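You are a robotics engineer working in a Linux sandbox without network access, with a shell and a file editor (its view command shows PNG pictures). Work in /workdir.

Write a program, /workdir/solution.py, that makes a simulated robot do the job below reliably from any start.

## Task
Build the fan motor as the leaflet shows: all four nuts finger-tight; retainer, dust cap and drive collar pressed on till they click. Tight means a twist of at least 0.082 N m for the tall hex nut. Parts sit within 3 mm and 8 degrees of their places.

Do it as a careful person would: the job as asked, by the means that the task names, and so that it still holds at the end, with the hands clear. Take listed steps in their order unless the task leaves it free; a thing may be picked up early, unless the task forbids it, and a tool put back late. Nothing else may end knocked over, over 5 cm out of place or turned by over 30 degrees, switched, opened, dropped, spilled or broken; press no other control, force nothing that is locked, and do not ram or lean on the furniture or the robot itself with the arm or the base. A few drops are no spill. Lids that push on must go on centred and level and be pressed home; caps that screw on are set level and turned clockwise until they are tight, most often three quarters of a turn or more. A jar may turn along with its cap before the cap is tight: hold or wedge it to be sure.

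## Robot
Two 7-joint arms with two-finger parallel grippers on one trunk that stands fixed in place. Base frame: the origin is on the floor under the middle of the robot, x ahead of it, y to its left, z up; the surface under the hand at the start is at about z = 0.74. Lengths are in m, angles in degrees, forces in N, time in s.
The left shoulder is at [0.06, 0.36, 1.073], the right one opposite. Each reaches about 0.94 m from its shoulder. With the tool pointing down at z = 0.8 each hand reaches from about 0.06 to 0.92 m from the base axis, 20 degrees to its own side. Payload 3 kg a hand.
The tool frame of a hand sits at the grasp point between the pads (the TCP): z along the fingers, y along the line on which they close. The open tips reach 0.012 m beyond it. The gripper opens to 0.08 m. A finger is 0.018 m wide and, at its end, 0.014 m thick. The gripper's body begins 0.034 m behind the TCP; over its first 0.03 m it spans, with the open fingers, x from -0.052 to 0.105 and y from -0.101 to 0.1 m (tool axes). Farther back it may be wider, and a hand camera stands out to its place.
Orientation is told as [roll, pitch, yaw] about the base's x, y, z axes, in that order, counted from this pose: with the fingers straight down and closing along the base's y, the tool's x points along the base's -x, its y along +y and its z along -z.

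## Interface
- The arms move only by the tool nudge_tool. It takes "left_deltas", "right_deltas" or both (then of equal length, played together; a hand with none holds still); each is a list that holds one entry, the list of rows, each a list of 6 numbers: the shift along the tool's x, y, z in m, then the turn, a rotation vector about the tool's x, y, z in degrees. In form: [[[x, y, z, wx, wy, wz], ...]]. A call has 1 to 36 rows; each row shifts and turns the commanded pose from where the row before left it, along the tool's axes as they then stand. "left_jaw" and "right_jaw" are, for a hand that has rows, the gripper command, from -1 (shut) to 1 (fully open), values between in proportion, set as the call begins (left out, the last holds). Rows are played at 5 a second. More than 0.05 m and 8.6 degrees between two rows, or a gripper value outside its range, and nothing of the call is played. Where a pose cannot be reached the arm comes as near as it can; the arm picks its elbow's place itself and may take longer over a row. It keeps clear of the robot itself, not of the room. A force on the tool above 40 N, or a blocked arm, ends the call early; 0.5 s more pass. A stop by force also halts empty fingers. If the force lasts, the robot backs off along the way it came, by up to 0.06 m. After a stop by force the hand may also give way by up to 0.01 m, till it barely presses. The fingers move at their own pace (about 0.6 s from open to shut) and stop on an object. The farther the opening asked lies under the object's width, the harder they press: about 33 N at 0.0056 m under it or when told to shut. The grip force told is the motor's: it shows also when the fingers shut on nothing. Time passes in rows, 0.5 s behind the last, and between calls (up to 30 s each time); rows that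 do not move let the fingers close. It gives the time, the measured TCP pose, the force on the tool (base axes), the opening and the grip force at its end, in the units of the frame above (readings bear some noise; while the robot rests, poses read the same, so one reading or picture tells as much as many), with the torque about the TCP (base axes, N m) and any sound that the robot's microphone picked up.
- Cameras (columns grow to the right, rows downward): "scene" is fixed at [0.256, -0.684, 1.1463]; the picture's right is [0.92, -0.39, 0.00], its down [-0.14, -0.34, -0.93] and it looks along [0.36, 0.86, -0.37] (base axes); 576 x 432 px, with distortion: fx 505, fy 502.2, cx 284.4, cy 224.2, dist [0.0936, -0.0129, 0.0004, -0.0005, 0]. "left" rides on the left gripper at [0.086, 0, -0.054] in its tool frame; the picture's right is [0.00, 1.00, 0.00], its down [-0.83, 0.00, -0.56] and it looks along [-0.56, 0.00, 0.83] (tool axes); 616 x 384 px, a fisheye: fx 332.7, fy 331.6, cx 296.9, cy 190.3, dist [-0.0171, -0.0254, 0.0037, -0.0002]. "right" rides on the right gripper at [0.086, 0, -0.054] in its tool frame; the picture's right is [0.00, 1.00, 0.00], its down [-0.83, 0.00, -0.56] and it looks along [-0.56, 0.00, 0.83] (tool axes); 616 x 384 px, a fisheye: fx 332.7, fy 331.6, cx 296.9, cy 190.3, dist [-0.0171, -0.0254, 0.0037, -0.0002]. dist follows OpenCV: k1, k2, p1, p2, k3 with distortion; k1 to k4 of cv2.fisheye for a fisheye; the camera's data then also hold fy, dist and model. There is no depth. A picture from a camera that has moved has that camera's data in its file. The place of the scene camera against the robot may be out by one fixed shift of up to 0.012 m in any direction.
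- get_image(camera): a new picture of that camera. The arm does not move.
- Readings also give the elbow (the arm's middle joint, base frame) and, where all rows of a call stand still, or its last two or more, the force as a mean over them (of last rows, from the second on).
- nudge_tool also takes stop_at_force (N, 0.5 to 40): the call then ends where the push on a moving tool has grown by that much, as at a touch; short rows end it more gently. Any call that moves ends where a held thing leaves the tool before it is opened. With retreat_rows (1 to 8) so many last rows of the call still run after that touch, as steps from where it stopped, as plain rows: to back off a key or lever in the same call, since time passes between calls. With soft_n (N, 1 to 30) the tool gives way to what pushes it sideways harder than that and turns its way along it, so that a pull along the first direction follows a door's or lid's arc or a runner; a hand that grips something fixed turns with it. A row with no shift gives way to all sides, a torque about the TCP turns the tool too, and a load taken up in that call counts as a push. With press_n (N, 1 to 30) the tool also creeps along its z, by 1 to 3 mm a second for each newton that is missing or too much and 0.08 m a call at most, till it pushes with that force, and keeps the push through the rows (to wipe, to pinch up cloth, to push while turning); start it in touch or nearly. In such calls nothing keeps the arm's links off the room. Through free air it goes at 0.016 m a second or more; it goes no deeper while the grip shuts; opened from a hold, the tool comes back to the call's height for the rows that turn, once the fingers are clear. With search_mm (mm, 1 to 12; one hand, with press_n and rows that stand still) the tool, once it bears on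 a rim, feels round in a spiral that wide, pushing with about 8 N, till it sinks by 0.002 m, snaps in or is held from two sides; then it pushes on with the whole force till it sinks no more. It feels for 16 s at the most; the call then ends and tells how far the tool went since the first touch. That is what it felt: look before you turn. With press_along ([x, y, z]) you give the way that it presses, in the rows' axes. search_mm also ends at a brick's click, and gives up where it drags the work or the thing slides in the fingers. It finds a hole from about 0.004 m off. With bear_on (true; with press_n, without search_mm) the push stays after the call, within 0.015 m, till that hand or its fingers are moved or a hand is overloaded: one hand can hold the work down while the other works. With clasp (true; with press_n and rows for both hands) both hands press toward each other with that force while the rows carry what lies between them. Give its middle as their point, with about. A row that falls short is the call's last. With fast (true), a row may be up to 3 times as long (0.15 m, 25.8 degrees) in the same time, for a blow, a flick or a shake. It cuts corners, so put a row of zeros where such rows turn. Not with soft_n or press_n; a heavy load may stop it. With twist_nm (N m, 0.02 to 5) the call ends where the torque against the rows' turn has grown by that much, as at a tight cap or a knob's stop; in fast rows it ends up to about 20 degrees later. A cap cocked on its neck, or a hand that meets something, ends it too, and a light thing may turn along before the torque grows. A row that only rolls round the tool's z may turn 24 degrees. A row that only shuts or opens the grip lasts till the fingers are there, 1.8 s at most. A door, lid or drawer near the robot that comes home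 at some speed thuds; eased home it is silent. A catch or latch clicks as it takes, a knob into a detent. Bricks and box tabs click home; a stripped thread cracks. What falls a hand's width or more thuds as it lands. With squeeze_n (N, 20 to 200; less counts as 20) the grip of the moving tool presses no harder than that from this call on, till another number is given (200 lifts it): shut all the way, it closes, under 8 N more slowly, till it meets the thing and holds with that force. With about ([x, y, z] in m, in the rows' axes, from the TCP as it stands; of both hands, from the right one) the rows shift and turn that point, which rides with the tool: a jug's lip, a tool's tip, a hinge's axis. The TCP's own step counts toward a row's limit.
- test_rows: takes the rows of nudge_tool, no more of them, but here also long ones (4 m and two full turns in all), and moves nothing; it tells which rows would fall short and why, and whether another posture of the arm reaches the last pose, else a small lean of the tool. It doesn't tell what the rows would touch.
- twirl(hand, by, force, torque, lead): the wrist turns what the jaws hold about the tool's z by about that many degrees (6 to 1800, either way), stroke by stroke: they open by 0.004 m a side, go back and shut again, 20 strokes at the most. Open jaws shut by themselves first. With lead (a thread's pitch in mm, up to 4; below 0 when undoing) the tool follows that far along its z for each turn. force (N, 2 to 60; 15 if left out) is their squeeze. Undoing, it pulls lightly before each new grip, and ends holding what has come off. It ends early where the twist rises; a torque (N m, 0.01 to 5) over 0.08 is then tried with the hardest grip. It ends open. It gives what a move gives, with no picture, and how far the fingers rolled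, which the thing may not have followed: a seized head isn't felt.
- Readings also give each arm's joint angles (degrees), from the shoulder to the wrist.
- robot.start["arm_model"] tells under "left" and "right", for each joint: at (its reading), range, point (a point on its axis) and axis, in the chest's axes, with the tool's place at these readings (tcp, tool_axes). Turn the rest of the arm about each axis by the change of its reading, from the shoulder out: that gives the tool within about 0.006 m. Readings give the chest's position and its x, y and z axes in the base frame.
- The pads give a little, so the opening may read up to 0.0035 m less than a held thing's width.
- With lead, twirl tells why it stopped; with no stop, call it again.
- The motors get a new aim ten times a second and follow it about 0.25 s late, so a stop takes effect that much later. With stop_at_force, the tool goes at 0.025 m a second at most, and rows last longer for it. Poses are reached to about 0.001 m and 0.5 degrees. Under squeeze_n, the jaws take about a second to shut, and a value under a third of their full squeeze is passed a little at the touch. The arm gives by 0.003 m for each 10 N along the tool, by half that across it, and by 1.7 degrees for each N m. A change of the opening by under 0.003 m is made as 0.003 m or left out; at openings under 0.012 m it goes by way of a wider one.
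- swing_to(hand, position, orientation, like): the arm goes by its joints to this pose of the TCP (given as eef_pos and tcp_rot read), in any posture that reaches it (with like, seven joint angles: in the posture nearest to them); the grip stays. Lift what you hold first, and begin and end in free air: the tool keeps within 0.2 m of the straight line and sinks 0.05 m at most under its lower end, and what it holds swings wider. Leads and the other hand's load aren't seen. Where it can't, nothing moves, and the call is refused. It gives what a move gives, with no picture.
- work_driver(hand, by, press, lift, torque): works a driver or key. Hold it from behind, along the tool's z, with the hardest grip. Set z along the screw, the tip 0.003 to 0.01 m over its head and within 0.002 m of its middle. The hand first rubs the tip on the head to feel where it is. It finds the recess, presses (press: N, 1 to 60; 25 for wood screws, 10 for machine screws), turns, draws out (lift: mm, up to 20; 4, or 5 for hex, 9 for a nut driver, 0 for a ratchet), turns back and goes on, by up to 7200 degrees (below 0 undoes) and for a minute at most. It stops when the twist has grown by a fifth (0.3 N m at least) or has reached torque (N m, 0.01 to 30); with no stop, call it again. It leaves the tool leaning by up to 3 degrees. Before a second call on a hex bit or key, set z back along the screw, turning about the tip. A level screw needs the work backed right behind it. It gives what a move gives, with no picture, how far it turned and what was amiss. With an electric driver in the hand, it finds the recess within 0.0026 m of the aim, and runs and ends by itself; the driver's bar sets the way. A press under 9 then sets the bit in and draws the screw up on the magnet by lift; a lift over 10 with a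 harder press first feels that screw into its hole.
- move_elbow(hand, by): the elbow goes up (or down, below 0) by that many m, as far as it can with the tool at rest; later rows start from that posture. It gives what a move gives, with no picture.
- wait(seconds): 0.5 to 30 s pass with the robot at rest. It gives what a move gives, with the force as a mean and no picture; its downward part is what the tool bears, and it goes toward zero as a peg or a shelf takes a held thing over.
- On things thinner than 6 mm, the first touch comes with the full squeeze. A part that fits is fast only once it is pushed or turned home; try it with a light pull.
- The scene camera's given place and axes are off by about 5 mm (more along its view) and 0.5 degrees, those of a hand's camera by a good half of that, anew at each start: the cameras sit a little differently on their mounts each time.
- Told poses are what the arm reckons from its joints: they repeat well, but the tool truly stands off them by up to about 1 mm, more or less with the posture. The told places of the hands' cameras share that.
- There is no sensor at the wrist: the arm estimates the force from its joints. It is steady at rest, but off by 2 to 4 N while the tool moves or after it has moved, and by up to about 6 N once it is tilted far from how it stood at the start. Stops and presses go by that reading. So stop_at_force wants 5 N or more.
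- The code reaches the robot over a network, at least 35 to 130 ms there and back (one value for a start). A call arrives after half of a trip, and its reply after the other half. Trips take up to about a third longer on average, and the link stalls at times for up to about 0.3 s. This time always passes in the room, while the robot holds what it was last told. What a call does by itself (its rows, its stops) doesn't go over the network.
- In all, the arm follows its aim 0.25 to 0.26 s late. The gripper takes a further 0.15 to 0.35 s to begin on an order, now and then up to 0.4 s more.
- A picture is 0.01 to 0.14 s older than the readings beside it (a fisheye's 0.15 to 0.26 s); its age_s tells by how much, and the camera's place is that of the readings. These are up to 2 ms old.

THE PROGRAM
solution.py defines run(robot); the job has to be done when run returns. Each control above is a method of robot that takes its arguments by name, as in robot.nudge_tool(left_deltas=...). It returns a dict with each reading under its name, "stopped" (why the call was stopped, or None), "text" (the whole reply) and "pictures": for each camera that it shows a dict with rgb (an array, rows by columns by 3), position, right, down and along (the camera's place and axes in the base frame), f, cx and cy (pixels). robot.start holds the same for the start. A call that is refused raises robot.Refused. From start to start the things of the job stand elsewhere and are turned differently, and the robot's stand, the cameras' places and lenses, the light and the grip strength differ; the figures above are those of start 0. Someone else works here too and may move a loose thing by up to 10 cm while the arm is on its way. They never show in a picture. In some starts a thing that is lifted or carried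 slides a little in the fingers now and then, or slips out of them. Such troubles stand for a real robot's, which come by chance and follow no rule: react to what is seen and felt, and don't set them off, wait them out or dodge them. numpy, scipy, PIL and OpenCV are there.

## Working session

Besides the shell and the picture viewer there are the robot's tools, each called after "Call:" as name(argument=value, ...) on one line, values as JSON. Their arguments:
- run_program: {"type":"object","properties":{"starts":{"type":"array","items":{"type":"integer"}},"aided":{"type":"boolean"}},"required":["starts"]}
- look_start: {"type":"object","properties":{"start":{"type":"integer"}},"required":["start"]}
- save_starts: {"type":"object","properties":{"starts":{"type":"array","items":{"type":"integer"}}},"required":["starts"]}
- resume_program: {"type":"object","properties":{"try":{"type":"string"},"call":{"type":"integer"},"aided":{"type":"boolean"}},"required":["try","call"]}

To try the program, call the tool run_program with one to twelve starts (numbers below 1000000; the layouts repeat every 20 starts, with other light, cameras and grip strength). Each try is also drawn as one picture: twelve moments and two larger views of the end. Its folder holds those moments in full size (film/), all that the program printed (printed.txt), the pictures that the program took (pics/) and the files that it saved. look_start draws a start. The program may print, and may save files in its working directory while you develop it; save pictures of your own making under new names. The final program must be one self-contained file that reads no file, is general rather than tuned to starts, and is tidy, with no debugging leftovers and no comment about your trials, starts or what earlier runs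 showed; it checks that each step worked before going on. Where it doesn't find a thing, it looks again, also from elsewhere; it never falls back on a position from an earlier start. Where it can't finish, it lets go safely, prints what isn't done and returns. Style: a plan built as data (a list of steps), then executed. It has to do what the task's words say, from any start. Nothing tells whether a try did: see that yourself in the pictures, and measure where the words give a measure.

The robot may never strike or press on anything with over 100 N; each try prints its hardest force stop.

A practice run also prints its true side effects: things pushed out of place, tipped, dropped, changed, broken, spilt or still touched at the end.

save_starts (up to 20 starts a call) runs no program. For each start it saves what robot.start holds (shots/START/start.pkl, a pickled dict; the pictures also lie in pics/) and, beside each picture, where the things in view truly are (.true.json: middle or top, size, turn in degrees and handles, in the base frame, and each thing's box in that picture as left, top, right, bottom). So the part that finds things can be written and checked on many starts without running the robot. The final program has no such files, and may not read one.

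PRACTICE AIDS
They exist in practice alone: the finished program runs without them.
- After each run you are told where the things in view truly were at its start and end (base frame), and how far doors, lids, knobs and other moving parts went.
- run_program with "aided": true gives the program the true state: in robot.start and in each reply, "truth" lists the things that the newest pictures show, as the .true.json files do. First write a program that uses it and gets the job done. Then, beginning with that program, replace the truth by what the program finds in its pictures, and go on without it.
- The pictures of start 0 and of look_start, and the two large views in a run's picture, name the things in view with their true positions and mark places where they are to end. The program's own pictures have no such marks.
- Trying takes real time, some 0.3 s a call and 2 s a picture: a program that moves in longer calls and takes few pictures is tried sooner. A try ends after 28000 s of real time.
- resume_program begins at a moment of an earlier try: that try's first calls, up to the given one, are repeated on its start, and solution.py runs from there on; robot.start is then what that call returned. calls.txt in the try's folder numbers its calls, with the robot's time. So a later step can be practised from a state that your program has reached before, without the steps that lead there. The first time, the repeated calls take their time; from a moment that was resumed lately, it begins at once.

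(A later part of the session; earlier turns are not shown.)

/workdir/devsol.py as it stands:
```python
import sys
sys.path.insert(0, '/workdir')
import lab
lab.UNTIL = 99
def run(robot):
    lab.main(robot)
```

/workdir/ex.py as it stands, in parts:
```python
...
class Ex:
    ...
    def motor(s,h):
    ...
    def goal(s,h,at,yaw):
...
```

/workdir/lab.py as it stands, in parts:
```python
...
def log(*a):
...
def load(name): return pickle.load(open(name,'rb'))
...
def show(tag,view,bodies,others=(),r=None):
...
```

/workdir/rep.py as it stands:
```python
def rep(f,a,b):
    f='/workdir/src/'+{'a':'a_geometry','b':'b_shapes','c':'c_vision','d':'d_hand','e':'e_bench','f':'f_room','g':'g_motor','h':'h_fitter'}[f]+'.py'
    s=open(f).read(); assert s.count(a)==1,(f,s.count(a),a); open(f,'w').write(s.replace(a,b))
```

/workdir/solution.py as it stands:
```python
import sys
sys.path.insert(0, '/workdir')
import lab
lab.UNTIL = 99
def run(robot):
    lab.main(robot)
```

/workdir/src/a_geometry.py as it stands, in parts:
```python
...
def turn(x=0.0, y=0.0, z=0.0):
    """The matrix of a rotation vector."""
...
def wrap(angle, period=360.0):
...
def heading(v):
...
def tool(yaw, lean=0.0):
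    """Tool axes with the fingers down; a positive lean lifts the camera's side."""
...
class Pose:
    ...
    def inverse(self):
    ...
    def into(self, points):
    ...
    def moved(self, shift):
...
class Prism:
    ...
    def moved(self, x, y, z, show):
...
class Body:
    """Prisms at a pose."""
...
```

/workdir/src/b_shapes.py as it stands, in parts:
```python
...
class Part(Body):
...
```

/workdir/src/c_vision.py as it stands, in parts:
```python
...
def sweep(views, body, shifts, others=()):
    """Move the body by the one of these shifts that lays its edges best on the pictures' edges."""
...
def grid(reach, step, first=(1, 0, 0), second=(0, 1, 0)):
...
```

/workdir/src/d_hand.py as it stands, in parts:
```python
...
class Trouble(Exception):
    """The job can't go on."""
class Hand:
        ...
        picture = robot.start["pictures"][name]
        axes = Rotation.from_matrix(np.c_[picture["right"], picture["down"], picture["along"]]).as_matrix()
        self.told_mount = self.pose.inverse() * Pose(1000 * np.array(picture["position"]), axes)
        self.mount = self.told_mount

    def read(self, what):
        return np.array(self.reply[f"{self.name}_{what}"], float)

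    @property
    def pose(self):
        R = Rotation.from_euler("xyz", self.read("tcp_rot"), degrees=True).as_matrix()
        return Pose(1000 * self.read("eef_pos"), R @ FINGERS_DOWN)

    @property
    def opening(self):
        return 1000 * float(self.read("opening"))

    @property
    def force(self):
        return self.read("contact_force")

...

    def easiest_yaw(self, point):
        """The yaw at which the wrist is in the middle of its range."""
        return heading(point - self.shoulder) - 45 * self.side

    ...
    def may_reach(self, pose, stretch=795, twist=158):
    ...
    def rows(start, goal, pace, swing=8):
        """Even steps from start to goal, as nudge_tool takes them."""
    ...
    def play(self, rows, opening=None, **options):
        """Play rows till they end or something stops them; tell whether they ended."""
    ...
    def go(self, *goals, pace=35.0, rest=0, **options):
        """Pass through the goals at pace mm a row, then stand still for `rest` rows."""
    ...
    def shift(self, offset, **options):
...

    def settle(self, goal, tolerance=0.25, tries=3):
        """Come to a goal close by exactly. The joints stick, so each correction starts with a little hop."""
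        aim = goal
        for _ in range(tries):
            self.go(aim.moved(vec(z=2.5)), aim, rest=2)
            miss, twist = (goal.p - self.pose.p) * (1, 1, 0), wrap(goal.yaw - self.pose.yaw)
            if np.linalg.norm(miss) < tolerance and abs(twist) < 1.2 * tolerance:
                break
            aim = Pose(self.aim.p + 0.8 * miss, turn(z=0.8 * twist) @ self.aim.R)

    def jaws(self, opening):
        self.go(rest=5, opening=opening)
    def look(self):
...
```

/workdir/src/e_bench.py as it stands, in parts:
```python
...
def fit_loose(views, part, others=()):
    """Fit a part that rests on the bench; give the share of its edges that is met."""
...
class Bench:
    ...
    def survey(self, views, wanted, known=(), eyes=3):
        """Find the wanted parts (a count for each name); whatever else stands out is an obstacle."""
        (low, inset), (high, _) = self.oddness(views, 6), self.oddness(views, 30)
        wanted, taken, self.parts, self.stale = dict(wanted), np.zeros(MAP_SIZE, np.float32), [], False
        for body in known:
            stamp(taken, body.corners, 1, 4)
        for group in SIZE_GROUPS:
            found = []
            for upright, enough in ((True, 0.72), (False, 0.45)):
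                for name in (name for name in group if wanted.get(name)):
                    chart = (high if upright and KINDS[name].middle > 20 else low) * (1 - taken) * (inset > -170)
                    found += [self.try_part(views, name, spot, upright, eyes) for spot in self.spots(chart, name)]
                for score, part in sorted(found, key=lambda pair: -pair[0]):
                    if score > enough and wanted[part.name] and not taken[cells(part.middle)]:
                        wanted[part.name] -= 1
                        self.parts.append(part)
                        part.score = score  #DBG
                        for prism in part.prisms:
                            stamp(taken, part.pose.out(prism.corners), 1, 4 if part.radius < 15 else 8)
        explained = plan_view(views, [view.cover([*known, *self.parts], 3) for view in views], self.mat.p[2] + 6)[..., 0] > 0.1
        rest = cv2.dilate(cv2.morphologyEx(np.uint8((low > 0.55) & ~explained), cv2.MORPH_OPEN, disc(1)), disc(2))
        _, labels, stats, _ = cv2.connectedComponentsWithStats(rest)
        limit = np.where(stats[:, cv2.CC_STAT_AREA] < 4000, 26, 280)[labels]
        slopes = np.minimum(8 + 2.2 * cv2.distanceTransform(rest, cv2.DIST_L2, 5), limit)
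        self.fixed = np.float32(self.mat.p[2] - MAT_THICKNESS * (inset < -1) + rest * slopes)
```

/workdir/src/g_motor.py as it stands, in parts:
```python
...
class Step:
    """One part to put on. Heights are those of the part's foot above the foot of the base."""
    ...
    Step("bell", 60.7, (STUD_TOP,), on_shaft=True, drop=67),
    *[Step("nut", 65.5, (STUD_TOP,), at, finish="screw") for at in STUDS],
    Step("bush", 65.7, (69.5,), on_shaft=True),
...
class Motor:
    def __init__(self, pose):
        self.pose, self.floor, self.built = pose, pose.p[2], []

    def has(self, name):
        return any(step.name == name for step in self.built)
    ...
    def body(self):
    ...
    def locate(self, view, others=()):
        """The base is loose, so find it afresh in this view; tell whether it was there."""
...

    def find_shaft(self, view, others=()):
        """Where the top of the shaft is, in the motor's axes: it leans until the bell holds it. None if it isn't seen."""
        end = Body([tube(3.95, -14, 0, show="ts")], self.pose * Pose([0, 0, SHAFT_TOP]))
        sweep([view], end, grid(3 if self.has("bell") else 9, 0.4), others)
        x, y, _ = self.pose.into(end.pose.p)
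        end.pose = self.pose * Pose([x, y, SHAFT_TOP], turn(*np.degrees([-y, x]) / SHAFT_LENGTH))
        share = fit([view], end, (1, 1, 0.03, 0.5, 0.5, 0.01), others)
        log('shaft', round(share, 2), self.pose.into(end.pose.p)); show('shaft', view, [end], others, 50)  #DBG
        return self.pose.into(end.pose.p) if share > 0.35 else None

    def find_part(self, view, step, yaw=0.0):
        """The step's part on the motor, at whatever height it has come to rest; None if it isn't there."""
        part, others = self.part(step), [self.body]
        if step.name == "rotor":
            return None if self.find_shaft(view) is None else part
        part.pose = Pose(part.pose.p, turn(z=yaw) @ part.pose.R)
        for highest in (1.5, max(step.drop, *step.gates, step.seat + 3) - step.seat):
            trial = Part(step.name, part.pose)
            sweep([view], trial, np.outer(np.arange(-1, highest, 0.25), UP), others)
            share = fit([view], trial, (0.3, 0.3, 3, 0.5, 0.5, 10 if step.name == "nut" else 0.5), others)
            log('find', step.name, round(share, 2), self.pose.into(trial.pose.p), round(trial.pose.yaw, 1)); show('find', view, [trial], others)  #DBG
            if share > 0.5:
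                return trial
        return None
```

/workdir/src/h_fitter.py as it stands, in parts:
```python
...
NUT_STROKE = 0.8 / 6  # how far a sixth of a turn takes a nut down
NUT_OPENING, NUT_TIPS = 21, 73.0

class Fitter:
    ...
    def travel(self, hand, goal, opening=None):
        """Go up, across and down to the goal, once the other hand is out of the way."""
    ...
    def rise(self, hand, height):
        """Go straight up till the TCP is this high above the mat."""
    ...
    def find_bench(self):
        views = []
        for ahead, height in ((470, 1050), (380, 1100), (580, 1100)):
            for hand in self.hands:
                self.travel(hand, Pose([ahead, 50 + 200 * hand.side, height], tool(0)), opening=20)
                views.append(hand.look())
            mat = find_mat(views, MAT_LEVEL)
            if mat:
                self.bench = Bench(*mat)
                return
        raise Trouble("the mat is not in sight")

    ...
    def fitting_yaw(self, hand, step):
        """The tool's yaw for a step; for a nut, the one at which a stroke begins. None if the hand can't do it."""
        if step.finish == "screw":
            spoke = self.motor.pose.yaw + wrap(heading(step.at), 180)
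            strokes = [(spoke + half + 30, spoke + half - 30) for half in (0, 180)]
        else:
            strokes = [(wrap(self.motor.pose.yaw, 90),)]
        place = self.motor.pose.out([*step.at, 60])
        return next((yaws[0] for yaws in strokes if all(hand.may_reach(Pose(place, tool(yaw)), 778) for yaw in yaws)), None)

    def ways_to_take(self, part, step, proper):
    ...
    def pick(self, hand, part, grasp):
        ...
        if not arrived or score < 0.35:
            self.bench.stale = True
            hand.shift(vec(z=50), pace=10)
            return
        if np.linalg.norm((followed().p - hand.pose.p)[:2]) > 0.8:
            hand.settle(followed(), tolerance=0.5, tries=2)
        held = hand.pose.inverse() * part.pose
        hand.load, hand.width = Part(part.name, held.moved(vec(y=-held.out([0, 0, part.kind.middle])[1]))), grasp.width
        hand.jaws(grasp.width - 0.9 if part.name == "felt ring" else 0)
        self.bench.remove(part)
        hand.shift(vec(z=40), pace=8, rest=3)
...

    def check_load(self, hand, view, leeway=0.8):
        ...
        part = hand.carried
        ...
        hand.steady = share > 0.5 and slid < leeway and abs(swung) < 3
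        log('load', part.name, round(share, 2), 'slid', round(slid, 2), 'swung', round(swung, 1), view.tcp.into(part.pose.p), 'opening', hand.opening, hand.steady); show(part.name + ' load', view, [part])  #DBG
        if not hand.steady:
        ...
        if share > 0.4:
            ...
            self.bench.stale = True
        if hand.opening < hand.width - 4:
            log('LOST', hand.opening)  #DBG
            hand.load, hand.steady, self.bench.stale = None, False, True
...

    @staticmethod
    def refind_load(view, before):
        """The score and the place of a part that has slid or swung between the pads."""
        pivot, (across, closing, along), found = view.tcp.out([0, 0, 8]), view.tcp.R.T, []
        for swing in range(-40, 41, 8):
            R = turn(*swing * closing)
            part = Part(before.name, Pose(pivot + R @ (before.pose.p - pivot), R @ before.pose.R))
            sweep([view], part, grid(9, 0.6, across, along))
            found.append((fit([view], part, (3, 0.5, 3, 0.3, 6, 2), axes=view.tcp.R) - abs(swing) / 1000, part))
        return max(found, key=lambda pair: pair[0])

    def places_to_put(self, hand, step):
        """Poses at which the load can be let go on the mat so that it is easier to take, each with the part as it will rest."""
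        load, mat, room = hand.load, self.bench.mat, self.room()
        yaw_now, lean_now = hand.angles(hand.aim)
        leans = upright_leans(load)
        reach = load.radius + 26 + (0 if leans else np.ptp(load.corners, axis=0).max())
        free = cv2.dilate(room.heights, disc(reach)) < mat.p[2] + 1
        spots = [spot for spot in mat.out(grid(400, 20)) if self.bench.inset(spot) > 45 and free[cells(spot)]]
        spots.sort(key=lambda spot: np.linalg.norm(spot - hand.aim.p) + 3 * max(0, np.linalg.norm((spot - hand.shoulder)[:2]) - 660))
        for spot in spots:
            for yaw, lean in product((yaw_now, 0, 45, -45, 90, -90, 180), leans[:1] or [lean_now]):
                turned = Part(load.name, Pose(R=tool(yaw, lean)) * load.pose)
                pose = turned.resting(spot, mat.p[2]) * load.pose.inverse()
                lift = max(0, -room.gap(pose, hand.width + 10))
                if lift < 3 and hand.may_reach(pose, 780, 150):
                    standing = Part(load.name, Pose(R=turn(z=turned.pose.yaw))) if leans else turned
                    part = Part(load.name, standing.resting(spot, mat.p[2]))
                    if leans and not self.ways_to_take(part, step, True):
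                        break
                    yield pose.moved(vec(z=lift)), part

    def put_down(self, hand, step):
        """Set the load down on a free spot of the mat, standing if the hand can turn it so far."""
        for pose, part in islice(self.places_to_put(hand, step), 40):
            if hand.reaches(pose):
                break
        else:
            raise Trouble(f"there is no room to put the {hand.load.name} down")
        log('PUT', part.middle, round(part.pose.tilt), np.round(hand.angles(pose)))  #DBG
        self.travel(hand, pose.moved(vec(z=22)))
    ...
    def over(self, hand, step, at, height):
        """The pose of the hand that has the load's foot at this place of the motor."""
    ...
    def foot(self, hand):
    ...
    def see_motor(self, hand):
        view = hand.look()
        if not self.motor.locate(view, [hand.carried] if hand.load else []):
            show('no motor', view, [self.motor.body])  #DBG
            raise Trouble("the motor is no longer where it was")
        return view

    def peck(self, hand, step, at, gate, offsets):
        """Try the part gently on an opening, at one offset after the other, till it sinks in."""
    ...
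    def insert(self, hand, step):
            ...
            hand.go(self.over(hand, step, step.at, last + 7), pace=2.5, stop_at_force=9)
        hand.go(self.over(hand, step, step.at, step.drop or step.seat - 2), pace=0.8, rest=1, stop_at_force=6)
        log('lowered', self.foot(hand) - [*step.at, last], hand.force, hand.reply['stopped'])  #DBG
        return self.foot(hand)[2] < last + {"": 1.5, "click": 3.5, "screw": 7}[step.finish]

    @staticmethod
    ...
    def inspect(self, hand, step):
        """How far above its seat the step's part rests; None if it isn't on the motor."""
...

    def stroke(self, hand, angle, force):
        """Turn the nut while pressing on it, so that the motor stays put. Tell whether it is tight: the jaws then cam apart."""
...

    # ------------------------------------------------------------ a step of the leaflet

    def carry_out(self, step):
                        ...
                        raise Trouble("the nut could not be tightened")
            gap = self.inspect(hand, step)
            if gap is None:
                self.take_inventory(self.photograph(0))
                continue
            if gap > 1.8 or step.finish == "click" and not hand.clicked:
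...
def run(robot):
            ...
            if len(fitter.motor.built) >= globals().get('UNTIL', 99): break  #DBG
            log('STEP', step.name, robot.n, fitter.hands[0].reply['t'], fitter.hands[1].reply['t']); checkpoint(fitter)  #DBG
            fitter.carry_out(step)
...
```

```bash
cd /workdir; python3 - <<'E'
from rep import rep
import re
# settle corrects height too
rep('d','''            miss, twist = (goal.p - self.pose.p) * (1, 1, 0), wrap(goal.yaw - self.pose.yaw)
            if np.linalg.norm(miss) < tolerance and abs(twist) < 1.2 * tolerance:
                break
''','''            miss, twist = goal.p - self.pose.p, wrap(goal.yaw - self.pose.yaw)
            if np.linalg.norm(miss[:2]) < tolerance and abs(miss[2]) < 0.9 and abs(twist) < 1.2 * tolerance:
                break
''')
rep('d','''            aim = Pose(self.aim.p + 0.8 * miss, turn(z=0.8 * twist) @ self.aim.R)
''','''            aim = Pose(self.aim.p + 0.8 * miss, turn(z=0.8 * twist) @ self.aim.R)
        self.aim = Pose(goal.p, turn(z=goal.yaw - self.aim.yaw) @ self.aim.R) if rebase else self.aim
''') if 0 else None
rep('g','''        self.pose, self.floor, self.built = pose, pose.p[2], []
''','''        self.pose, self.floor, self.built = pose, pose.p[2], []
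        self.stand = pose  # where it stood when the hands' postures were settled; it creeps a little from there
''')
rep('g','''    def find_shaft(self''','''    def search(self, view, others=()):
        """Find the motor after it has been moved."""
        tries = [Body(self.body.prisms, Pose(self.pose.p, turn(z=self.pose.yaw + spin))) for spin in range(-90, 90, 5)]
        scores = [max(sweep([view], body, grid(reach, step), others) for reach, step in ((110, 2.5), (3, 0.6))) for body in tries]
        self.pose = tries[np.argmax(scores)].pose
        found = self.locate(view, others)
        self.stand = self.pose
        return found

    def find_shaft(self''')
rep('g','''        for highest in (1.5, max(step.drop, *step.gates, step.seat + 3) - step.seat):
            trial = Part(step.name, part.pose)
            sweep([view], trial, np.outer(np.arange(-1, highest, 0.25), UP), others)
            share = fit([view], trial, (0.3, 0.3, 3, 0.5, 0.5, 10 if step.name == "nut" else 0.5), others)
            log('find', step.name, round(share, 2), self.pose.into(trial.pose.p), round(trial.pose.yaw, 1)); show('find', view, [trial], others)  #DBG
            if share > 0.5:
                return trial
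        return None
''','''        found = []
        for highest in (1.5, max(step.drop, *step.gates, step.seat + 3) - step.seat):
            trial = Part(step.name, part.pose)
            sweep([view], trial, np.outer(np.arange(-1, highest, 0.25), UP), others)
            found.append((fit([view], trial, (0.3, 0.3, 3, 0.5, 0.5, 10 if step.name == "nut" else 0.5), others), trial))
        share, part = max(found, key=lambda pair: pair[0])
        log('find', step.name, [round(s, 2) for s, _ in found], self.pose.into(part.pose.p), round(part.pose.yaw, 1)); show('find', view, [part], others)  #DBG
        return part if share > 0.5 else None
''')
rep('g','Step("nut", 65.5,','Step("nut", 65.15,')
rep('h','''        if step.finish == "screw":
            spoke = self.motor.pose.yaw + wrap(heading(step.at), 180)
            strokes = [(spoke + half + 30, spoke + half - 30) for half in (0, 180)]
        else:
            strokes = [(wrap(self.motor.pose.yaw, 90),)]
        place = self.motor.pose.out([*step.at, 60])
        return next((yaws[0] for yaws in strokes if all(hand.may_reach(Pose(place, tool(yaw)), 778) for yaw in yaws)), None)
''','''        stand = self.motor.stand
        if step.finish == "screw":
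            spoke = wrap(stand.yaw + heading(step.at), 180)
            strokes = [(spoke + half + 30, spoke + half - 30) for half in (0, 180)]
        else:
            strokes = [(wrap(stand.yaw, 90),)]
        for yaws in strokes:
            if all(hand.may_reach(Pose(stand.out([*step.at, 60]), tool(yaw)), 778, 153) for yaw in yaws):
                return yaws[0] + wrap(self.motor.pose.yaw - stand.yaw)
        return None
''')
rep('h','''            views.append(hand.look())
            score = fit_loose(views, part, others)
            log('down', round(score, 2), part.middle - planned.middle, hand.pose.into(part.pose.p))  #DBG
        if not arrived or score < 0.35:
''','''            views.append(hand.look())
            score = fit_loose(views[1:], Part(part.name, part.pose), others)
            fit_loose(views, part, others)
            log('down', round(score, 2), part.middle - planned.middle, hand.pose.into(part.pose.p))  #DBG
        if not arrived or score < 0.3:
''')
rep('h','''        view = hand.look()
        if not self.motor.locate(view, [hand.carried] if hand.load else []):
            show('no motor', view, [self.motor.body])  #DBG
            raise Trouble("the motor is no longer where it was")
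        return view
''','''        """A picture that shows the motor. If it has been moved, the hand follows it."""
        place = self.motor.pose.inverse() * hand.aim
        for height in (180, 230, None):
            view = hand.look()
            if self.motor.locate(view, hand.carrying):
                return view
            show('no motor', view, [self.motor.body])  #DBG
            if height:
                self.rise(hand, height + (hand.load.pose.p[2] if hand.load else 0))
                if self.motor.search(hand.look(), hand.carrying):
                    self.bench.stale = True
                    self.travel(hand, self.motor.pose * place)
        raise Trouble("the motor is not in sight")
''')
rep('d','''    def easiest_yaw(''','''    @property
    def carrying(self):
        return [self.carried] if self.load else []

    def easiest_yaw(''')
rep('h','''        hand.go(self.over(hand, step, step.at, step.drop or step.seat - 2), pace=0.8, rest=1, stop_at_force=6)
        log('lowered', self.foot(hand) - [*step.at, last], hand.force, hand.reply['stopped'])  #DBG
        return self.foot(hand)[2] < last + {"": 1.5, "click": 3.5, "screw": 7}[step.finish]
''','''        for _ in range(3):
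            hand.go(self.over(hand, step, step.at, step.drop or step.seat - 2), pace=0.8, rest=1, stop_at_force=6)
            log('lowered', self.foot(hand) - [*step.at, last], hand.force, bool(hand.reply['stopped']))  #DBG
            if self.foot(hand)[2] < last + {"": 1.5, "click": 3.5, "screw": 6.5}[step.finish]:
                break
        return True
''')
s=open('src/h_fitter.py').read()
a=s.index('    def stroke(self'); b=s.index('    # ------------------------------------------------------------ a step of the leaflet')
s=s[:a]+'''    @staticmethod
    def stroke(hand, start, angle, sink):
        """Grip the nut and turn it, bearing on it by `sink` mm so that the motor stays put; then go back to start.

        Tell whether the nut is tight: it then cams the jaws apart.
        """
        grip = hand.aim
        half, whole = (Pose(grip.p - sink * UP, turn(z=-angle * share) @ grip.R) for share in (0.5, 1))
        hand.go(rest=5, opening=0, squeeze_n=NUT_SQUEEZE)
        width = hand.opening
        for goals in ([grip.moved(-sink * UP), half], [whole]) if sink else ([whole],):
            hand.go(*goals, pace=1.7, rest=2)
            tight = hand.opening > width + 0.6
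            if tight:
                break
        if sink: log('stroke', round(angle), width, hand.opening, hand.force, hand.read('moment')[2], hand.read('finger_force'), tight)  #DBG
        if sink:
            hand.go(Pose(grip.p, turn(z=6 * tight) @ hand.aim.R), pace=2.5)
        hand.go(*[hand.aim] * 4, hand.aim if tight else start, opening=NUT_OPENING, squeeze_n=200)
        return tight

    def screw(self, hand, step):
        """Run the nut down and tighten it, a sixth of a turn at a time, as the shaft leaves no room for more."""
        for attempt in range(20):
            hand.go(Pose(self.motor.pose.out([*step.at, NUT_TIPS + TIP]), tool(self.fitting_yaw(hand, step))), rest=3)
            view, yaw = self.see_motor(hand), self.fitting_yaw(hand, step)
            nut = self.motor.find_part(view, step, yaw - self.motor.pose.yaw)
            if nut is None:
                return False
            gap, lag = self.motor.pose.into(nut.pose.p)[2] - step.seat, (yaw - nut.pose.yaw + 6) % 60 - 6
            hand.settle(Pose([*nut.pose.p[:2], self.motor.floor + NUT_TIPS + TIP], tool(yaw - lag)), tolerance=0.35)
            start, loose = Pose(hand.aim.p, turn(z=lag) @ hand.aim.R), min(10, int((gap - 0.9) / NUT_STROKE))
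            log('NUT', round(gap, 2), round(lag, 1), loose)  #DBG
            sinks = [2.5] if attempt == 0 else [0] * loose if loose > 1 else [NUT_SINK] * 3
            for count, sink in enumerate(sinks):
                if self.stroke(hand, start, 60 - lag * (count == 0), sink):
                    return gap < 1.5
        return False

'''+s[b:]
s=s.replace("NUT_OPENING, NUT_TIPS = 21, 73.0","NUT_OPENING, NUT_TIPS, NUT_SINK, NUT_SQUEEZE = 21, 73.0, 6.8, 24")
open('src/h_fitter.py','w').write(s)
E
grep -n "def rows" -A8 src/d_hand.py | head -12; echo /workdir/runs/028_start0/ck12.pkl > resume.txt; cat >> lab.py <<'E'
def _ms(s,d): s.__dict__.update(d); s.__dict__.setdefault('stand',s.pose)
Motor.__setstate__=_ms
E
```

```text
76:    def rows(start, goal, pace, swing=8):
77-        """Even steps from start to goal, as nudge_tool takes them."""
78-        shift, spin = goal.p - start.p, rotvec(start.R.T @ goal.R)
79-        count = int(max(1, np.ceil(np.linalg.norm(shift) / pace), np.ceil(np.linalg.norm(spin) / swing)))
80-        return [[*map(float, shift @ start.R @ turn(*spin * k / count) / count / 1000), *map(float, spin / count)]
81-                for k in range(count)]
82-
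83-    def play(self, rows, opening=None, **options):
84-        """Play rows till they end or something stops them; tell whether they ended."""
```

```bash
cd /workdir; python3 - <<'E'
from rep import rep
rep('d','''            aim = Pose(self.aim.p + 0.8 * miss, turn(z=0.8 * twist) @ self.aim.R)
''','''            aim = Pose(self.aim.p + 0.8 * miss, turn(z=0.8 * twist) @ self.aim.R)
        self.aim = Pose(goal.p, turn(z=goal.yaw - self.aim.yaw) @ self.aim.R)
''')
rep('h','hand.go(Pose(grip.p, turn(z=6 * tight) @ hand.aim.R), pace=2.5)','hand.go(Pose(grip.p, turn(z=6 * tight) @ hand.aim.R), pace=1.7)')
rep('h','''        """Try the part gently on an opening, at one offset after the other, till it sinks in."""''','''        """Try the part gently on an opening, at one offset after the other; give the place where it sank in, or None."""''')
rep('h','''                return True
            hand.go(start, pace=1.5)
        return False
''','''                return np.add(at, offset)
            hand.go(start, pace=1.5)
        return None
''')
rep('h','''PECKS[3 * attempt:][:3] if attempt > 1 else PECKS[:3]):''','''PECKS[3 * max(0, attempt - 1):][:3]) is not None:''')
rep('h','''        for gate in step.gates:
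            if self.foot(hand)[2] > gate + 5:
                hand.go(self.over(hand, step, step.at, gate + 4),''','''        at = step.at
        for gate in step.gates:
            if self.foot(hand)[2] > gate + 5:
                hand.go(self.over(hand, step, at, gate + 4),''')
rep('h','''            if not self.peck(hand, step, step.at, gate, PECKS):
                return False
''','''            at = self.peck(hand, step, at, gate, PECKS)
            if at is None:
                return False
''')
rep('h','self.over(hand, step, step.at, last + 7)','self.over(hand, step, at, last + 7)')
rep('h','self.over(hand, step, step.at, step.drop or step.seat - 2)','self.over(hand, step, at, step.drop or step.seat - 2)')
E
cat > tl.sh <<'E'
#!/bin/bash
# text lines of a log, without the routine ones
grep -v '^ #\|^   \[ov\|^CK' $1/log.txt | cut -c1-${W:-140} | grep -v "^motor 0.[5-9]\|^hover 0.[6-9]\|^down 0.[5-9]\|^load.*True\|^shaft 0.[6-9]\|^hover 1.0\|^down 1.0"
E
chmod +x tl.sh; python3 -c "import lab"
```

```text
(no output)
```

Call:
resume_program(try="028_start0", call=583)

```text
start 0: the program ran to its end; ended at 2999 s after 1110 calls; force stops 0; side effects: none; picture: runs/029_start0/film.png
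truly, at the start (base frame, m): bronze bush middle [0.531, 0.106, 0.755], turned -109.0 degrees; felt ring middle [0.57, 0.469, 0.752], turned 71.0 degrees; bronze bush middle [0.652, -0.132, 0.755], turned -32.0 degrees; felt ring middle [0.536, 0.0, 0.752], turned -35.0 degrees; wound stator middle [0.479, 0.18, 0.765], turned 153.0 degrees; motor rotor middle [0.742, 0.182, 0.801], turned 45.0 degrees; thrust washer middle [0.497, 0.4, 0.757], turned -90.0 degrees; shaft spacer middle [0.642, 0.199, 0.755], turned -176.0 degrees; front end bell middle [0.627, -0.05, 0.762], turned -90.0 degrees; stud sleeve middle [0.673, 0.007, 0.757], turned -103.0 degrees; stud sleeve middle [0.428, 0.006, 0.757], turned -77.0 degrees; stud sleeve middle [0.567, -0.216, 0.757], turned 98.0 degrees; stud sleeve middle [0.702, 0.105, 0.757], turned -39.0 degrees; bush retainer middle [0.585, 0.312, 0.753], turned 135.0 degrees; tall hex nut middle [0.599, -0.249, 0.754], turned -146.0 degrees; tall hex nut middle [0.533, -0.19, 0.754], turned 160.0 degrees
truly, at the end (base frame, m): felt ring middle [0.571, 0.475, 0.752], turned 72.0 degrees; bronze bush middle [0.637, 0.098, 0.821], turned -27.0 degrees; wound stator middle [0.636, 0.098, 0.781], turned 179.0 degrees; motor rotor middle [0.637, 0.098, 0.806], turned 44.0 degrees; front end bell middle [0.637, 0.098, 0.815], turned -92.0 degrees; stud sleeve middle [0.614, 0.075, 0.799], turned -96.0 degrees; stud sleeve middle [0.659, 0.075, 0.799], turned 3.0 degrees; stud sleeve middle [0.615, 0.122, 0.799], turned 90.0 degrees; tall hex nut middle [0.615, 0.122, 0.82], turned -1.0 degrees; tall hex nut middle [0.614, 0.076, 0.82], turned -145.0 degrees; tall hex nut middle [0.66, 0.074, 0.82], turned -121.0 degrees;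 tall hex nut middle [0.661, 0.12, 0.82], turned 36.0 degrees; dust cap middle [0.457, 0.103, 0.753], turned -107.0 degrees; drive collar middle [0.764, -0.155, 0.753], turned 151.0 degrees; purple plug middle [0.693, 0.591, 0.746], turned 90.0 degrees; red plug middle [0.693, 0.633, 0.746], turned 90.0 degrees
Stopped: no felt ring could be taken. Not done: felt ring, cap, collar.
```

```bash
cd /workdir; W=120 ./tl.sh runs/029_start0 | grep -v "^find nut\|^stroke.*False" | head -90
```

```text
STEP nut 583 642.2 870.2
CHOICE nut [730.1   48.21 754.24] 0 right [ 10. -10.] False 4.8
PUT [601.5   -0.5  754.24] 0 [45. -9.]
CHOICE nut [601.5   -0.5  754.24] 0 right [75.  0.] True 0.0
peck 75.6 [0 0] [-0.01 -0.16 -3.52] [ 2.4 -0.2  3. ]
lowered [ 0.19 -0.16  5.53] [ 0.9 -1.   2.5] True
NUT 4.86 -0.1 10
NUT 4.68 -0.2 10
NUT 3.28 0.3 10
NUT 2.06 -1.1 8
NUT 1.06 0.7 1
NUT 0.54 0.1 -2
NUT 0.13 0.1 -5
stroke 60 11.5 12.6 [ 0.1 -3.4 10. ] 0.11 22.2 True
STEP nut 793 642.2 1314.3
CHOICE nut [ 533.29 -189.95  754.24] 0 right [8. 0.] True 0.0
peck 75.6 [0 0] [-0.78 -0.07 -4.91] [-0.7 -1.1 -0.4]
lowered [-0.78 -0.07  5.44] [ 0.  -0.7  0.6] True
NUT 5.39 -1.1 10
NUT 5.19 0.1 10
NUT 3.81 -0.0 10
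NUT 2.59 0.8 10
NUT 1.43 0.3 3
NUT 0.78 1.0 0
stroke 60 11.2 12.6 [ 0.7 -1.1  9.1] 0.18 20.3 True
STEP nut 965 642.2 1704.7
CHOICE nut [ 439.75 -168.25  754.24] 0 right [-4.  0.] True 0.0
peck 75.6 [0 0] [ 0.07  0.3  -4.1 ] [ 1.4 -1.5  1.8]
lowered [0.74 0.42 5.45] [ 0.9 -1.4  2.1] True
NUT 4.99 0.1 10
NUT 4.78 0.5 10
NUT 3.54 1.2 10
NUT 2.23 0.4 10
NUT 0.94 0.2 0
NUT 0.44 0.1 -3
stroke 60 11.2 12.3 [ 0.8 -2.1 11.6] 0.18 20.9 True
STEP nut 1141 642.2 2110.3
CHOICE nut [ 598.96 -248.82  754.24] 0 right [5. 0.] True 0.0
peck 75.6 [0 0] [ 0.46 -0.21 -5.19] [-0.6 -1.8  0.1]
lowered [ 0.5  -0.19  5.25] [ 0.7 -0.9  1.6] True
NUT 4.54 1.0 10
NUT 4.35 -1.0 10
NUT 3.09 1.5 10
NUT 2.01 0.3 8
NUT 0.7 1.7 -1
NUT 0.38 -1.0 -3
NUT -0.15 -0.5 -7
stroke 60 11.2 12.3 [-1.  -5.5 12.1] 0.18 21.5 True
STEP bush 1327 642.2 2531.0
CHOICE bush [ 652.   -131.94  755.24] 0 right [0. 0.] True 0.0
peck 111.1 [0 0] [-0.49 -0.42 -4.  ] [ 1.7 -1.2  1.2]
peck 69.5 [0 0] [-0.28  0.21 -3.9 ] [ 2.  -1.2  0.8]
lowered [-0.18  0.32 -0.1 ] [ 0.9 -2.1  4.6] False
find bush [0.79, 0.79] [ 0.04  0.05 65.42] -1.2
STEP felt ring 1359 642.2 2581.1
CHOICE felt ring [569.42 468.85 752.73] 0 left [0. 0.] True 0.0
load felt ring 0.17 slid 1.02 swung -0.3 [ 0.51 -0.44 15.48] opening 22.700000000000003 False
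REFIND 0.22 [ 8.92  0.42 22.71] r[   0.71 -178.97   -0.35]
PUT [561.5  439.5  752.74] 0 [0. 0.]
inventory Counter() cap 456,103,753 /0 0.76; collar 764,-155,753 /0 0.81; felt ring 570,471,753 /0 0.80
CHOICE felt ring [570.23 470.85 752.74] 0 left [0. 0.] True 0.0
load felt ring 0.09 slid 0.42 swung 0.1 [-0.55  0.26 15.08] opening 22.700000000000003 False
REFIND 0.24 [10.69  0.84 13.83] r[ 10.5  179.01   0.34]
PUT [561.5  439.5  752.74] 0 [0. 0.]
inventory Counter() cap 456,102,753 /0 0.84; collar 764,-155,753 /0 0.86; felt ring 571,471,753 /0 0.84
CHOICE felt ring [570.88 471.34 752.74] 0 left [0. 0.] True 0.0
load felt ring 0.15 slid 0.93 swung -0.3 [-0.65  0.91 14.67] opening 22.700000000000003 False
REFIND 0.25 [10.11  0.27 18.05] r[ 12.84 166.21   1.8 ]
PUT [561.5  439.5  752.74] 0 [-0.  0.]
inventory Counter() cap 457,103,753 /0 0.91; collar 764,-155,753 /0 0.88; felt ring 571,472,753 /0 0.80
CHOICE felt ring [571.01 472.25 752.74] 0 left [-0.  0.] True 0.0
load felt ring 0.16 slid 0.5 swung 0.1 [-0.29  0.1  15.36] opening 22.700000000000003 False
REFIND 0.25 [6.32 0.39 6.59] r[   1.24 -141.46   -0.3 ]
PUT [561.5  439.5  752.74] 0 [-0.  0.]
inventory Counter() cap 456,103,753 /0 0.75; felt ring 571,474,753 /0 0.84; collar 764,-155,753 /0 0.76
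CHOICE felt ring [570.68 474.02 752.74] 0 left [0. 0.] True 0.0
load felt ring 0.21 slid 0.38 swung 0.2 [ 0.48  0.37 14.58] opening 22.700000000000003 False
REFIND 0.23 [ 6.73 -0.38 16.68] r[  8.93 171.21   0.64]
PUT [561.5  439.5  752.74] 0 [0. 0.]
```

```bash
cd /workdir; for d in 027 028 029; do ls -l --time-style=+%H:%M:%S runs/${d}_start0/{solution.py,ck*.pkl,log.txt,film.png,calls.txt} | awk '{print $6,$7}' | sort; done; ls -l --time-style=+%H:%M:%S runs/029_start0/vw | awk '{print $6,$7}' | sort | awk 'NR%4==0' | tr '\n' ' '; awk '/^CHOICE felt/{f=1} f{print; n++} n>13{exit}' runs/029_start0/log.txt | cut -c1-150; awk '/^CHOICE felt/{f=1} f{print; n++} n>13{exit}' runs/027_start0/log.txt | cut -c1-150
```

```text
00:00:00 runs/027_start0/calls.txt
00:00:00 runs/027_start0/film.png
20:41:08 runs/027_start0/solution.py
20:42:41 runs/027_start0/ck0.pkl
20:43:47 runs/027_start0/ck1.pkl
20:44:48 runs/027_start0/ck2.pkl
20:46:42 runs/027_start0/ck3.pkl
20:47:48 runs/027_start0/ck4.pkl
20:50:00 runs/027_start0/ck5.pkl
20:51:35 runs/027_start0/ck6.pkl
20:53:02 runs/027_start0/log.txt
00:00:00 runs/028_start0/calls.txt
00:00:00 runs/028_start0/film.png
00:02:13 runs/028_start0/log.txt
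20:55:50 runs/028_start0/solution.py
21:04:23 runs/028_start0/ck6.pkl
21:05:20 runs/028_start0/ck7.pkl
21:08:09 runs/028_start0/ck8.pkl
21:09:09 runs/028_start0/ck9.pkl
21:11:17 runs/028_start0/ck10.pkl
21:12:13 runs/028_start0/ck11.pkl
21:13:10 runs/028_start0/ck12.pkl
22:14:52 runs/028_start0/ck13.pkl
22:48:54 runs/028_start0/ck14.pkl
23:29:56 runs/028_start0/ck15.pkl
00:00:00 runs/029_start0/calls.txt
00:00:00 runs/029_start0/film.png
00:45:46 runs/029_start0/solution.py
01:02:14 runs/029_start0/ck12.pkl
01:26:11 runs/029_start0/ck13.pkl
01:44:45 runs/029_start0/ck14.pkl
02:04:51 runs/029_start0/ck15.pkl
02:25:40 runs/029_start0/ck16.pkl
02:27:08 runs/029_start0/ck17.pkl
02:34:14 runs/029_start0/log.txt
01:02:59 612_nut_hover.pkl 01:04:00 636_find.pkl 01:19:03 741_find.pkl 01:26:15 798_nut_hover.pkl 01:27:14 824_find.pkl 01:41:12 934_find.pkl 01:44:58 977_nut_load.pkl 01:46:34 1005_find.pkl 02:02:37 1124_find.pkl 02:05:16 1158_nut_load.pkl 02:10:52 1215_find.pkl 02:24:18 1314_find.pkl 02:26:00 1344_bush_load.pkl 02:27:15 1366_felt_ring_hover.pkl 02:28:52 1450_felt_ring_load.pkl 02:30:26 1527_refind.pkl 02:33:29 1672_felt_ring_hover.pkl CHOICE felt ring [569.42 468.85 752.73] 0 left [0. 0.] True 0.0
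 #1361 r  [635.7, 97.9, 886.9] [0.1, 0.1, -1.3] F [2.5, -1.8, 1.0] Mz 0.21 o 21.0 0.1  
 #1362 r  [399.5, -470.4, 1002.0] [0.1, -0.1, -0.3] F [0.3, 0.7, 1.4] Mz 0.06 o 21.0 0.1  
 #1363 r  [399.9, -469.9, 1001.9] [-0.1, -0.1, -0.3] F [0.3, 0.7, 1.3] Mz 0.05 o 21.0 0.1  
 #1364 l  [568.5, 469.6, 818.8] [0.2, 0.4, 0.1] F [-2.3, 1.1, 1.4] Mz -0.21 o 37.8 0.1 {'left_jaw': -0.07} 
 #1365 l  [568.6, 469.8, 818.1] [0.2, 0.2, 0.1] F [-2.1, 0.8, 0.7] Mz -0.18 o 37.8 0.1  
hover 0.85 [ 1.46  0.78 -0.  ] [-0.    0.    4.02]
   [ov02]
 #1367 l  [570.6, 470.4, 813.3] [0.2, 0.2, 0.1] F [-2.2, 0.9, 1.3] Mz -0.11 o 37.8 0.1  
 #1368 l  [570.3, 470.0, 763.7] [0.2, 0.2, 0.1] F [-0.7, 0.7, 1.3] Mz 0.0 o 37.8 0.2 {'stop_at_force': 9} 
 #1369 l  [570.2, 470.1, 763.2] [0.2, 0.2, 0.1] F [-1.0, 0.8, 0.5] Mz 0.0 o 37.8 0.0  
 #1370 l  [570.2, 470.1, 763.7] [0.2, 0.2, 0.1] F [-0.9, 0.2, 0.4] Mz -0.26 o 37.8 0.1  
down 0.93 [ 1.1   0.75 -0.01] [-0.38 -0.55 15.48]
 #1372 l  [570.3, 470.1, 763.3] [0.2, 0.2, 0.1] F [-0.8, 0.5, -0.7] Mz -0.21 o 22.7 0.1 {'left_jaw': -0.44} 
CHOICE felt ring [535.52  -0.01 752.77] 0 left [0. 0.] True 0.0
 #121 l  [535.3, -0.1, 851.0] [0.1, -0.1, 0.1] F [1.1, -0.5, -0.4] Mz -0.24 o 37.1 0.0 {'left_jaw': -0.07} 
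 #122 l  [535.4, -0.1, 817.0] [0.1, -0.1, 0.0] F [0.5, -1.8, 0.5] Mz -0.05 o 37.1 0.2  
hover 0.8 [-0.    0.17 -0.  ] [-0.    0.   -2.13]
   [ov00]
 #124 l  [535.6, -0.4, 812.7] [0.0, -0.1, 0.0] F [-0.3, -1.3, 0.6] Mz -0.04 o 37.1 0.2  
 #125 l  [535.2, 0.3, 761.9] [0.1, 0.0, 0.0] F [-2.5, -1.0, -1.2] Mz -0.09 o 37.1 0.0 {'stop_at_force': 9} 
 #126 l  [535.2, 0.4, 762.8] [0.1, -0.1, 0.0] F [-2.2, -0.6, -1.7] Mz 0.05 o 37.1 0.0  
down 0.82 [-0.08  0.22 -0.01] [-0.22 -0.22 14.54]
 #128 l  [535.2, 0.5, 762.8] [0.1, -0.1, 0.0] F [-2.2, -0.6, -1.4] Mz 0.05 o 22.4 1.3 {'left_jaw': -0.44} 
 #129 l  [535.4, -0.0, 802.2] [0.1, -0.1, 0.0] F [-0.4, -2.0, 0.9] Mz -0.26 o 22.4 1.1  
load felt ring 0.77 slid 0.38 swung 0.6 [ 0.18  0.19 14.55] opening 22.4 True
   [ov00]
 #131 l  [534.8, -0.1, 853.1] [0.1, -0.1, 0.0] F [-0.5, -1.7, -1.2] Mz -0.14 o 22.4 1.5  
```

```bash
cd /workdir; python3 - <<'E'
from rep import rep
rep('d','''    def settle(self''','''    def roll(self, angle, wait=0, **options):
        """Turn about the tool's z, clockwise from above, after standing still for `wait` rows."""
        count = int(abs(angle) / 20.5) + 1
        self.play(self.STILL * wait + [[0, 0, 0, 0, 0, float(angle) / count]] * count, **options)
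        self.aim = Pose(self.aim.p, self.aim.R @ turn(z=angle))

    def settle(self''')
s=open('src/h_fitter.py').read()
a=s.index('    @staticmethod\n    def stroke(hand'); b=s.index('    # ------------------------------------------------------------ a step of the leaflet')
s=s[:a]+'''    @staticmethod
    def stroke(hand, angle, sink):
        """Turn the nut, bearing on it by `sink` mm so that the motor stays put, and go back for the next sixth of a turn.

        Tell whether the nut is tight: it then cams the jaws apart.
        """
        tight = False
        if sink:
            hand.go(rest=5, opening=0, squeeze_n=NUT_SQUEEZE)
            width = hand.opening
            hand.shift(-sink * UP, pace=1.7)
            for _ in range(2):
                hand.roll(angle / 2)
                tight = hand.opening > width + 0.6
                log('stroke', round(angle), width, hand.opening, hand.force, hand.read('moment')[2], hand.read('finger_force'), tight)  #DBG
                if tight:
                    hand.roll(-6)
                    break
            hand.shift(sink * UP, pace=1.7)
        else:
            hand.roll(angle, wait=3, opening=0)
        hand.roll(0 if tight else -60, wait=3, opening=NUT_OPENING, squeeze_n=200)
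        return tight

    def screw(self, hand, step):
        """Run the nut down and tighten it, a sixth of a turn at a time, as the shaft leaves no room for more."""
        if globals().get('NOSCREW'): return True  #DBG
        strokes = 0
        while strokes < 2 * NUT_FREE_STROKES:
            hand.go(Pose(self.motor.pose.out([*step.at, NUT_TIPS + TIP]), tool(self.fitting_yaw(hand, step))), rest=2)
            view, yaw = self.see_motor(hand), self.fitting_yaw(hand, step)
            nut = self.motor.find_part(view, step, yaw - self.motor.pose.yaw)
            if nut is None:
                return False
            gap, lag = self.motor.pose.into(nut.pose.p)[2] - step.seat, (yaw - nut.pose.yaw + 6) % 60 - 6
            hand.settle(Pose([*nut.pose.p[:2], self.motor.floor + NUT_TIPS + TIP], tool(yaw - lag)), tolerance=0.4, tries=2)
            free = min(11, NUT_FREE_STROKES - strokes, int((gap - 0.5) / NUT_STROKE))
            log('NUT', strokes, round(gap, 2), round(lag, 1), free)  #DBG
            for sink in [2.4] if strokes == 0 else [0] * free if free > 1 else [NUT_SINK] * 3:
                if self.stroke(hand, 60 - lag, sink):
                    log('TIGHT', strokes + 1)  #DBG
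                    return gap < 1.5
                strokes, lag = strokes + 1, 0
        return False

'''+s[b:]
s=s.replace("NUT_OPENING, NUT_TIPS, NUT_SINK, NUT_SQUEEZE = 21, 73.0, 6.8, 24","NUT_FREE_STROKES = 32  # so many leave a nut still loose\nNUT_OPENING, NUT_TIPS, NUT_SINK, NUT_SQUEEZE = 21, 73.0, 6.8, 28")
s=s.replace('''grasp.width - 0.9 if part.name == "felt ring"''','''grasp.width - 1.7 if part.name == "felt ring"''')
s=s.replace('''        if hand.opening < hand.width - 4:
''','''        if hand.opening < hand.width - 4 or share < 0.4 and hand.read("finger_force") < 0.4:
''')
s=s.replace("""'opening', hand.opening, hand.steady)""","""'opening', round(hand.opening, 1), hand.read('finger_force'), hand.steady)""")
s=s.replace('''            gap = self.inspect(hand, step)
            if gap is None:
''','''            gap = self.inspect(hand, step)
            if globals().get('NOSCREW') and step.name == 'nut' and gap: gap = 0  #DBG
            if gap is None:
''')
s=s.replace("log('STEP', step.name, robot.n, fitter.hands[0].reply['t'], fitter.hands[1].reply['t'])","log('STEP', step.name, robot.n, max(h.reply['t'] for h in fitter.hands), time.strftime('%H:%M:%S'))")
open('src/h_fitter.py','w').write(s)
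E
rm resume.txt; sed -i 's/lab.UNTIL = 99/lab.NOSCREW = True/' devsol.py; cp devsol.py solution.py; cat solution.py; python3 -c "import lab"
```

```text
import sys
sys.path.insert(0, '/workdir')
import lab
lab.NOSCREW = True
def run(robot):
    lab.main(robot)
```

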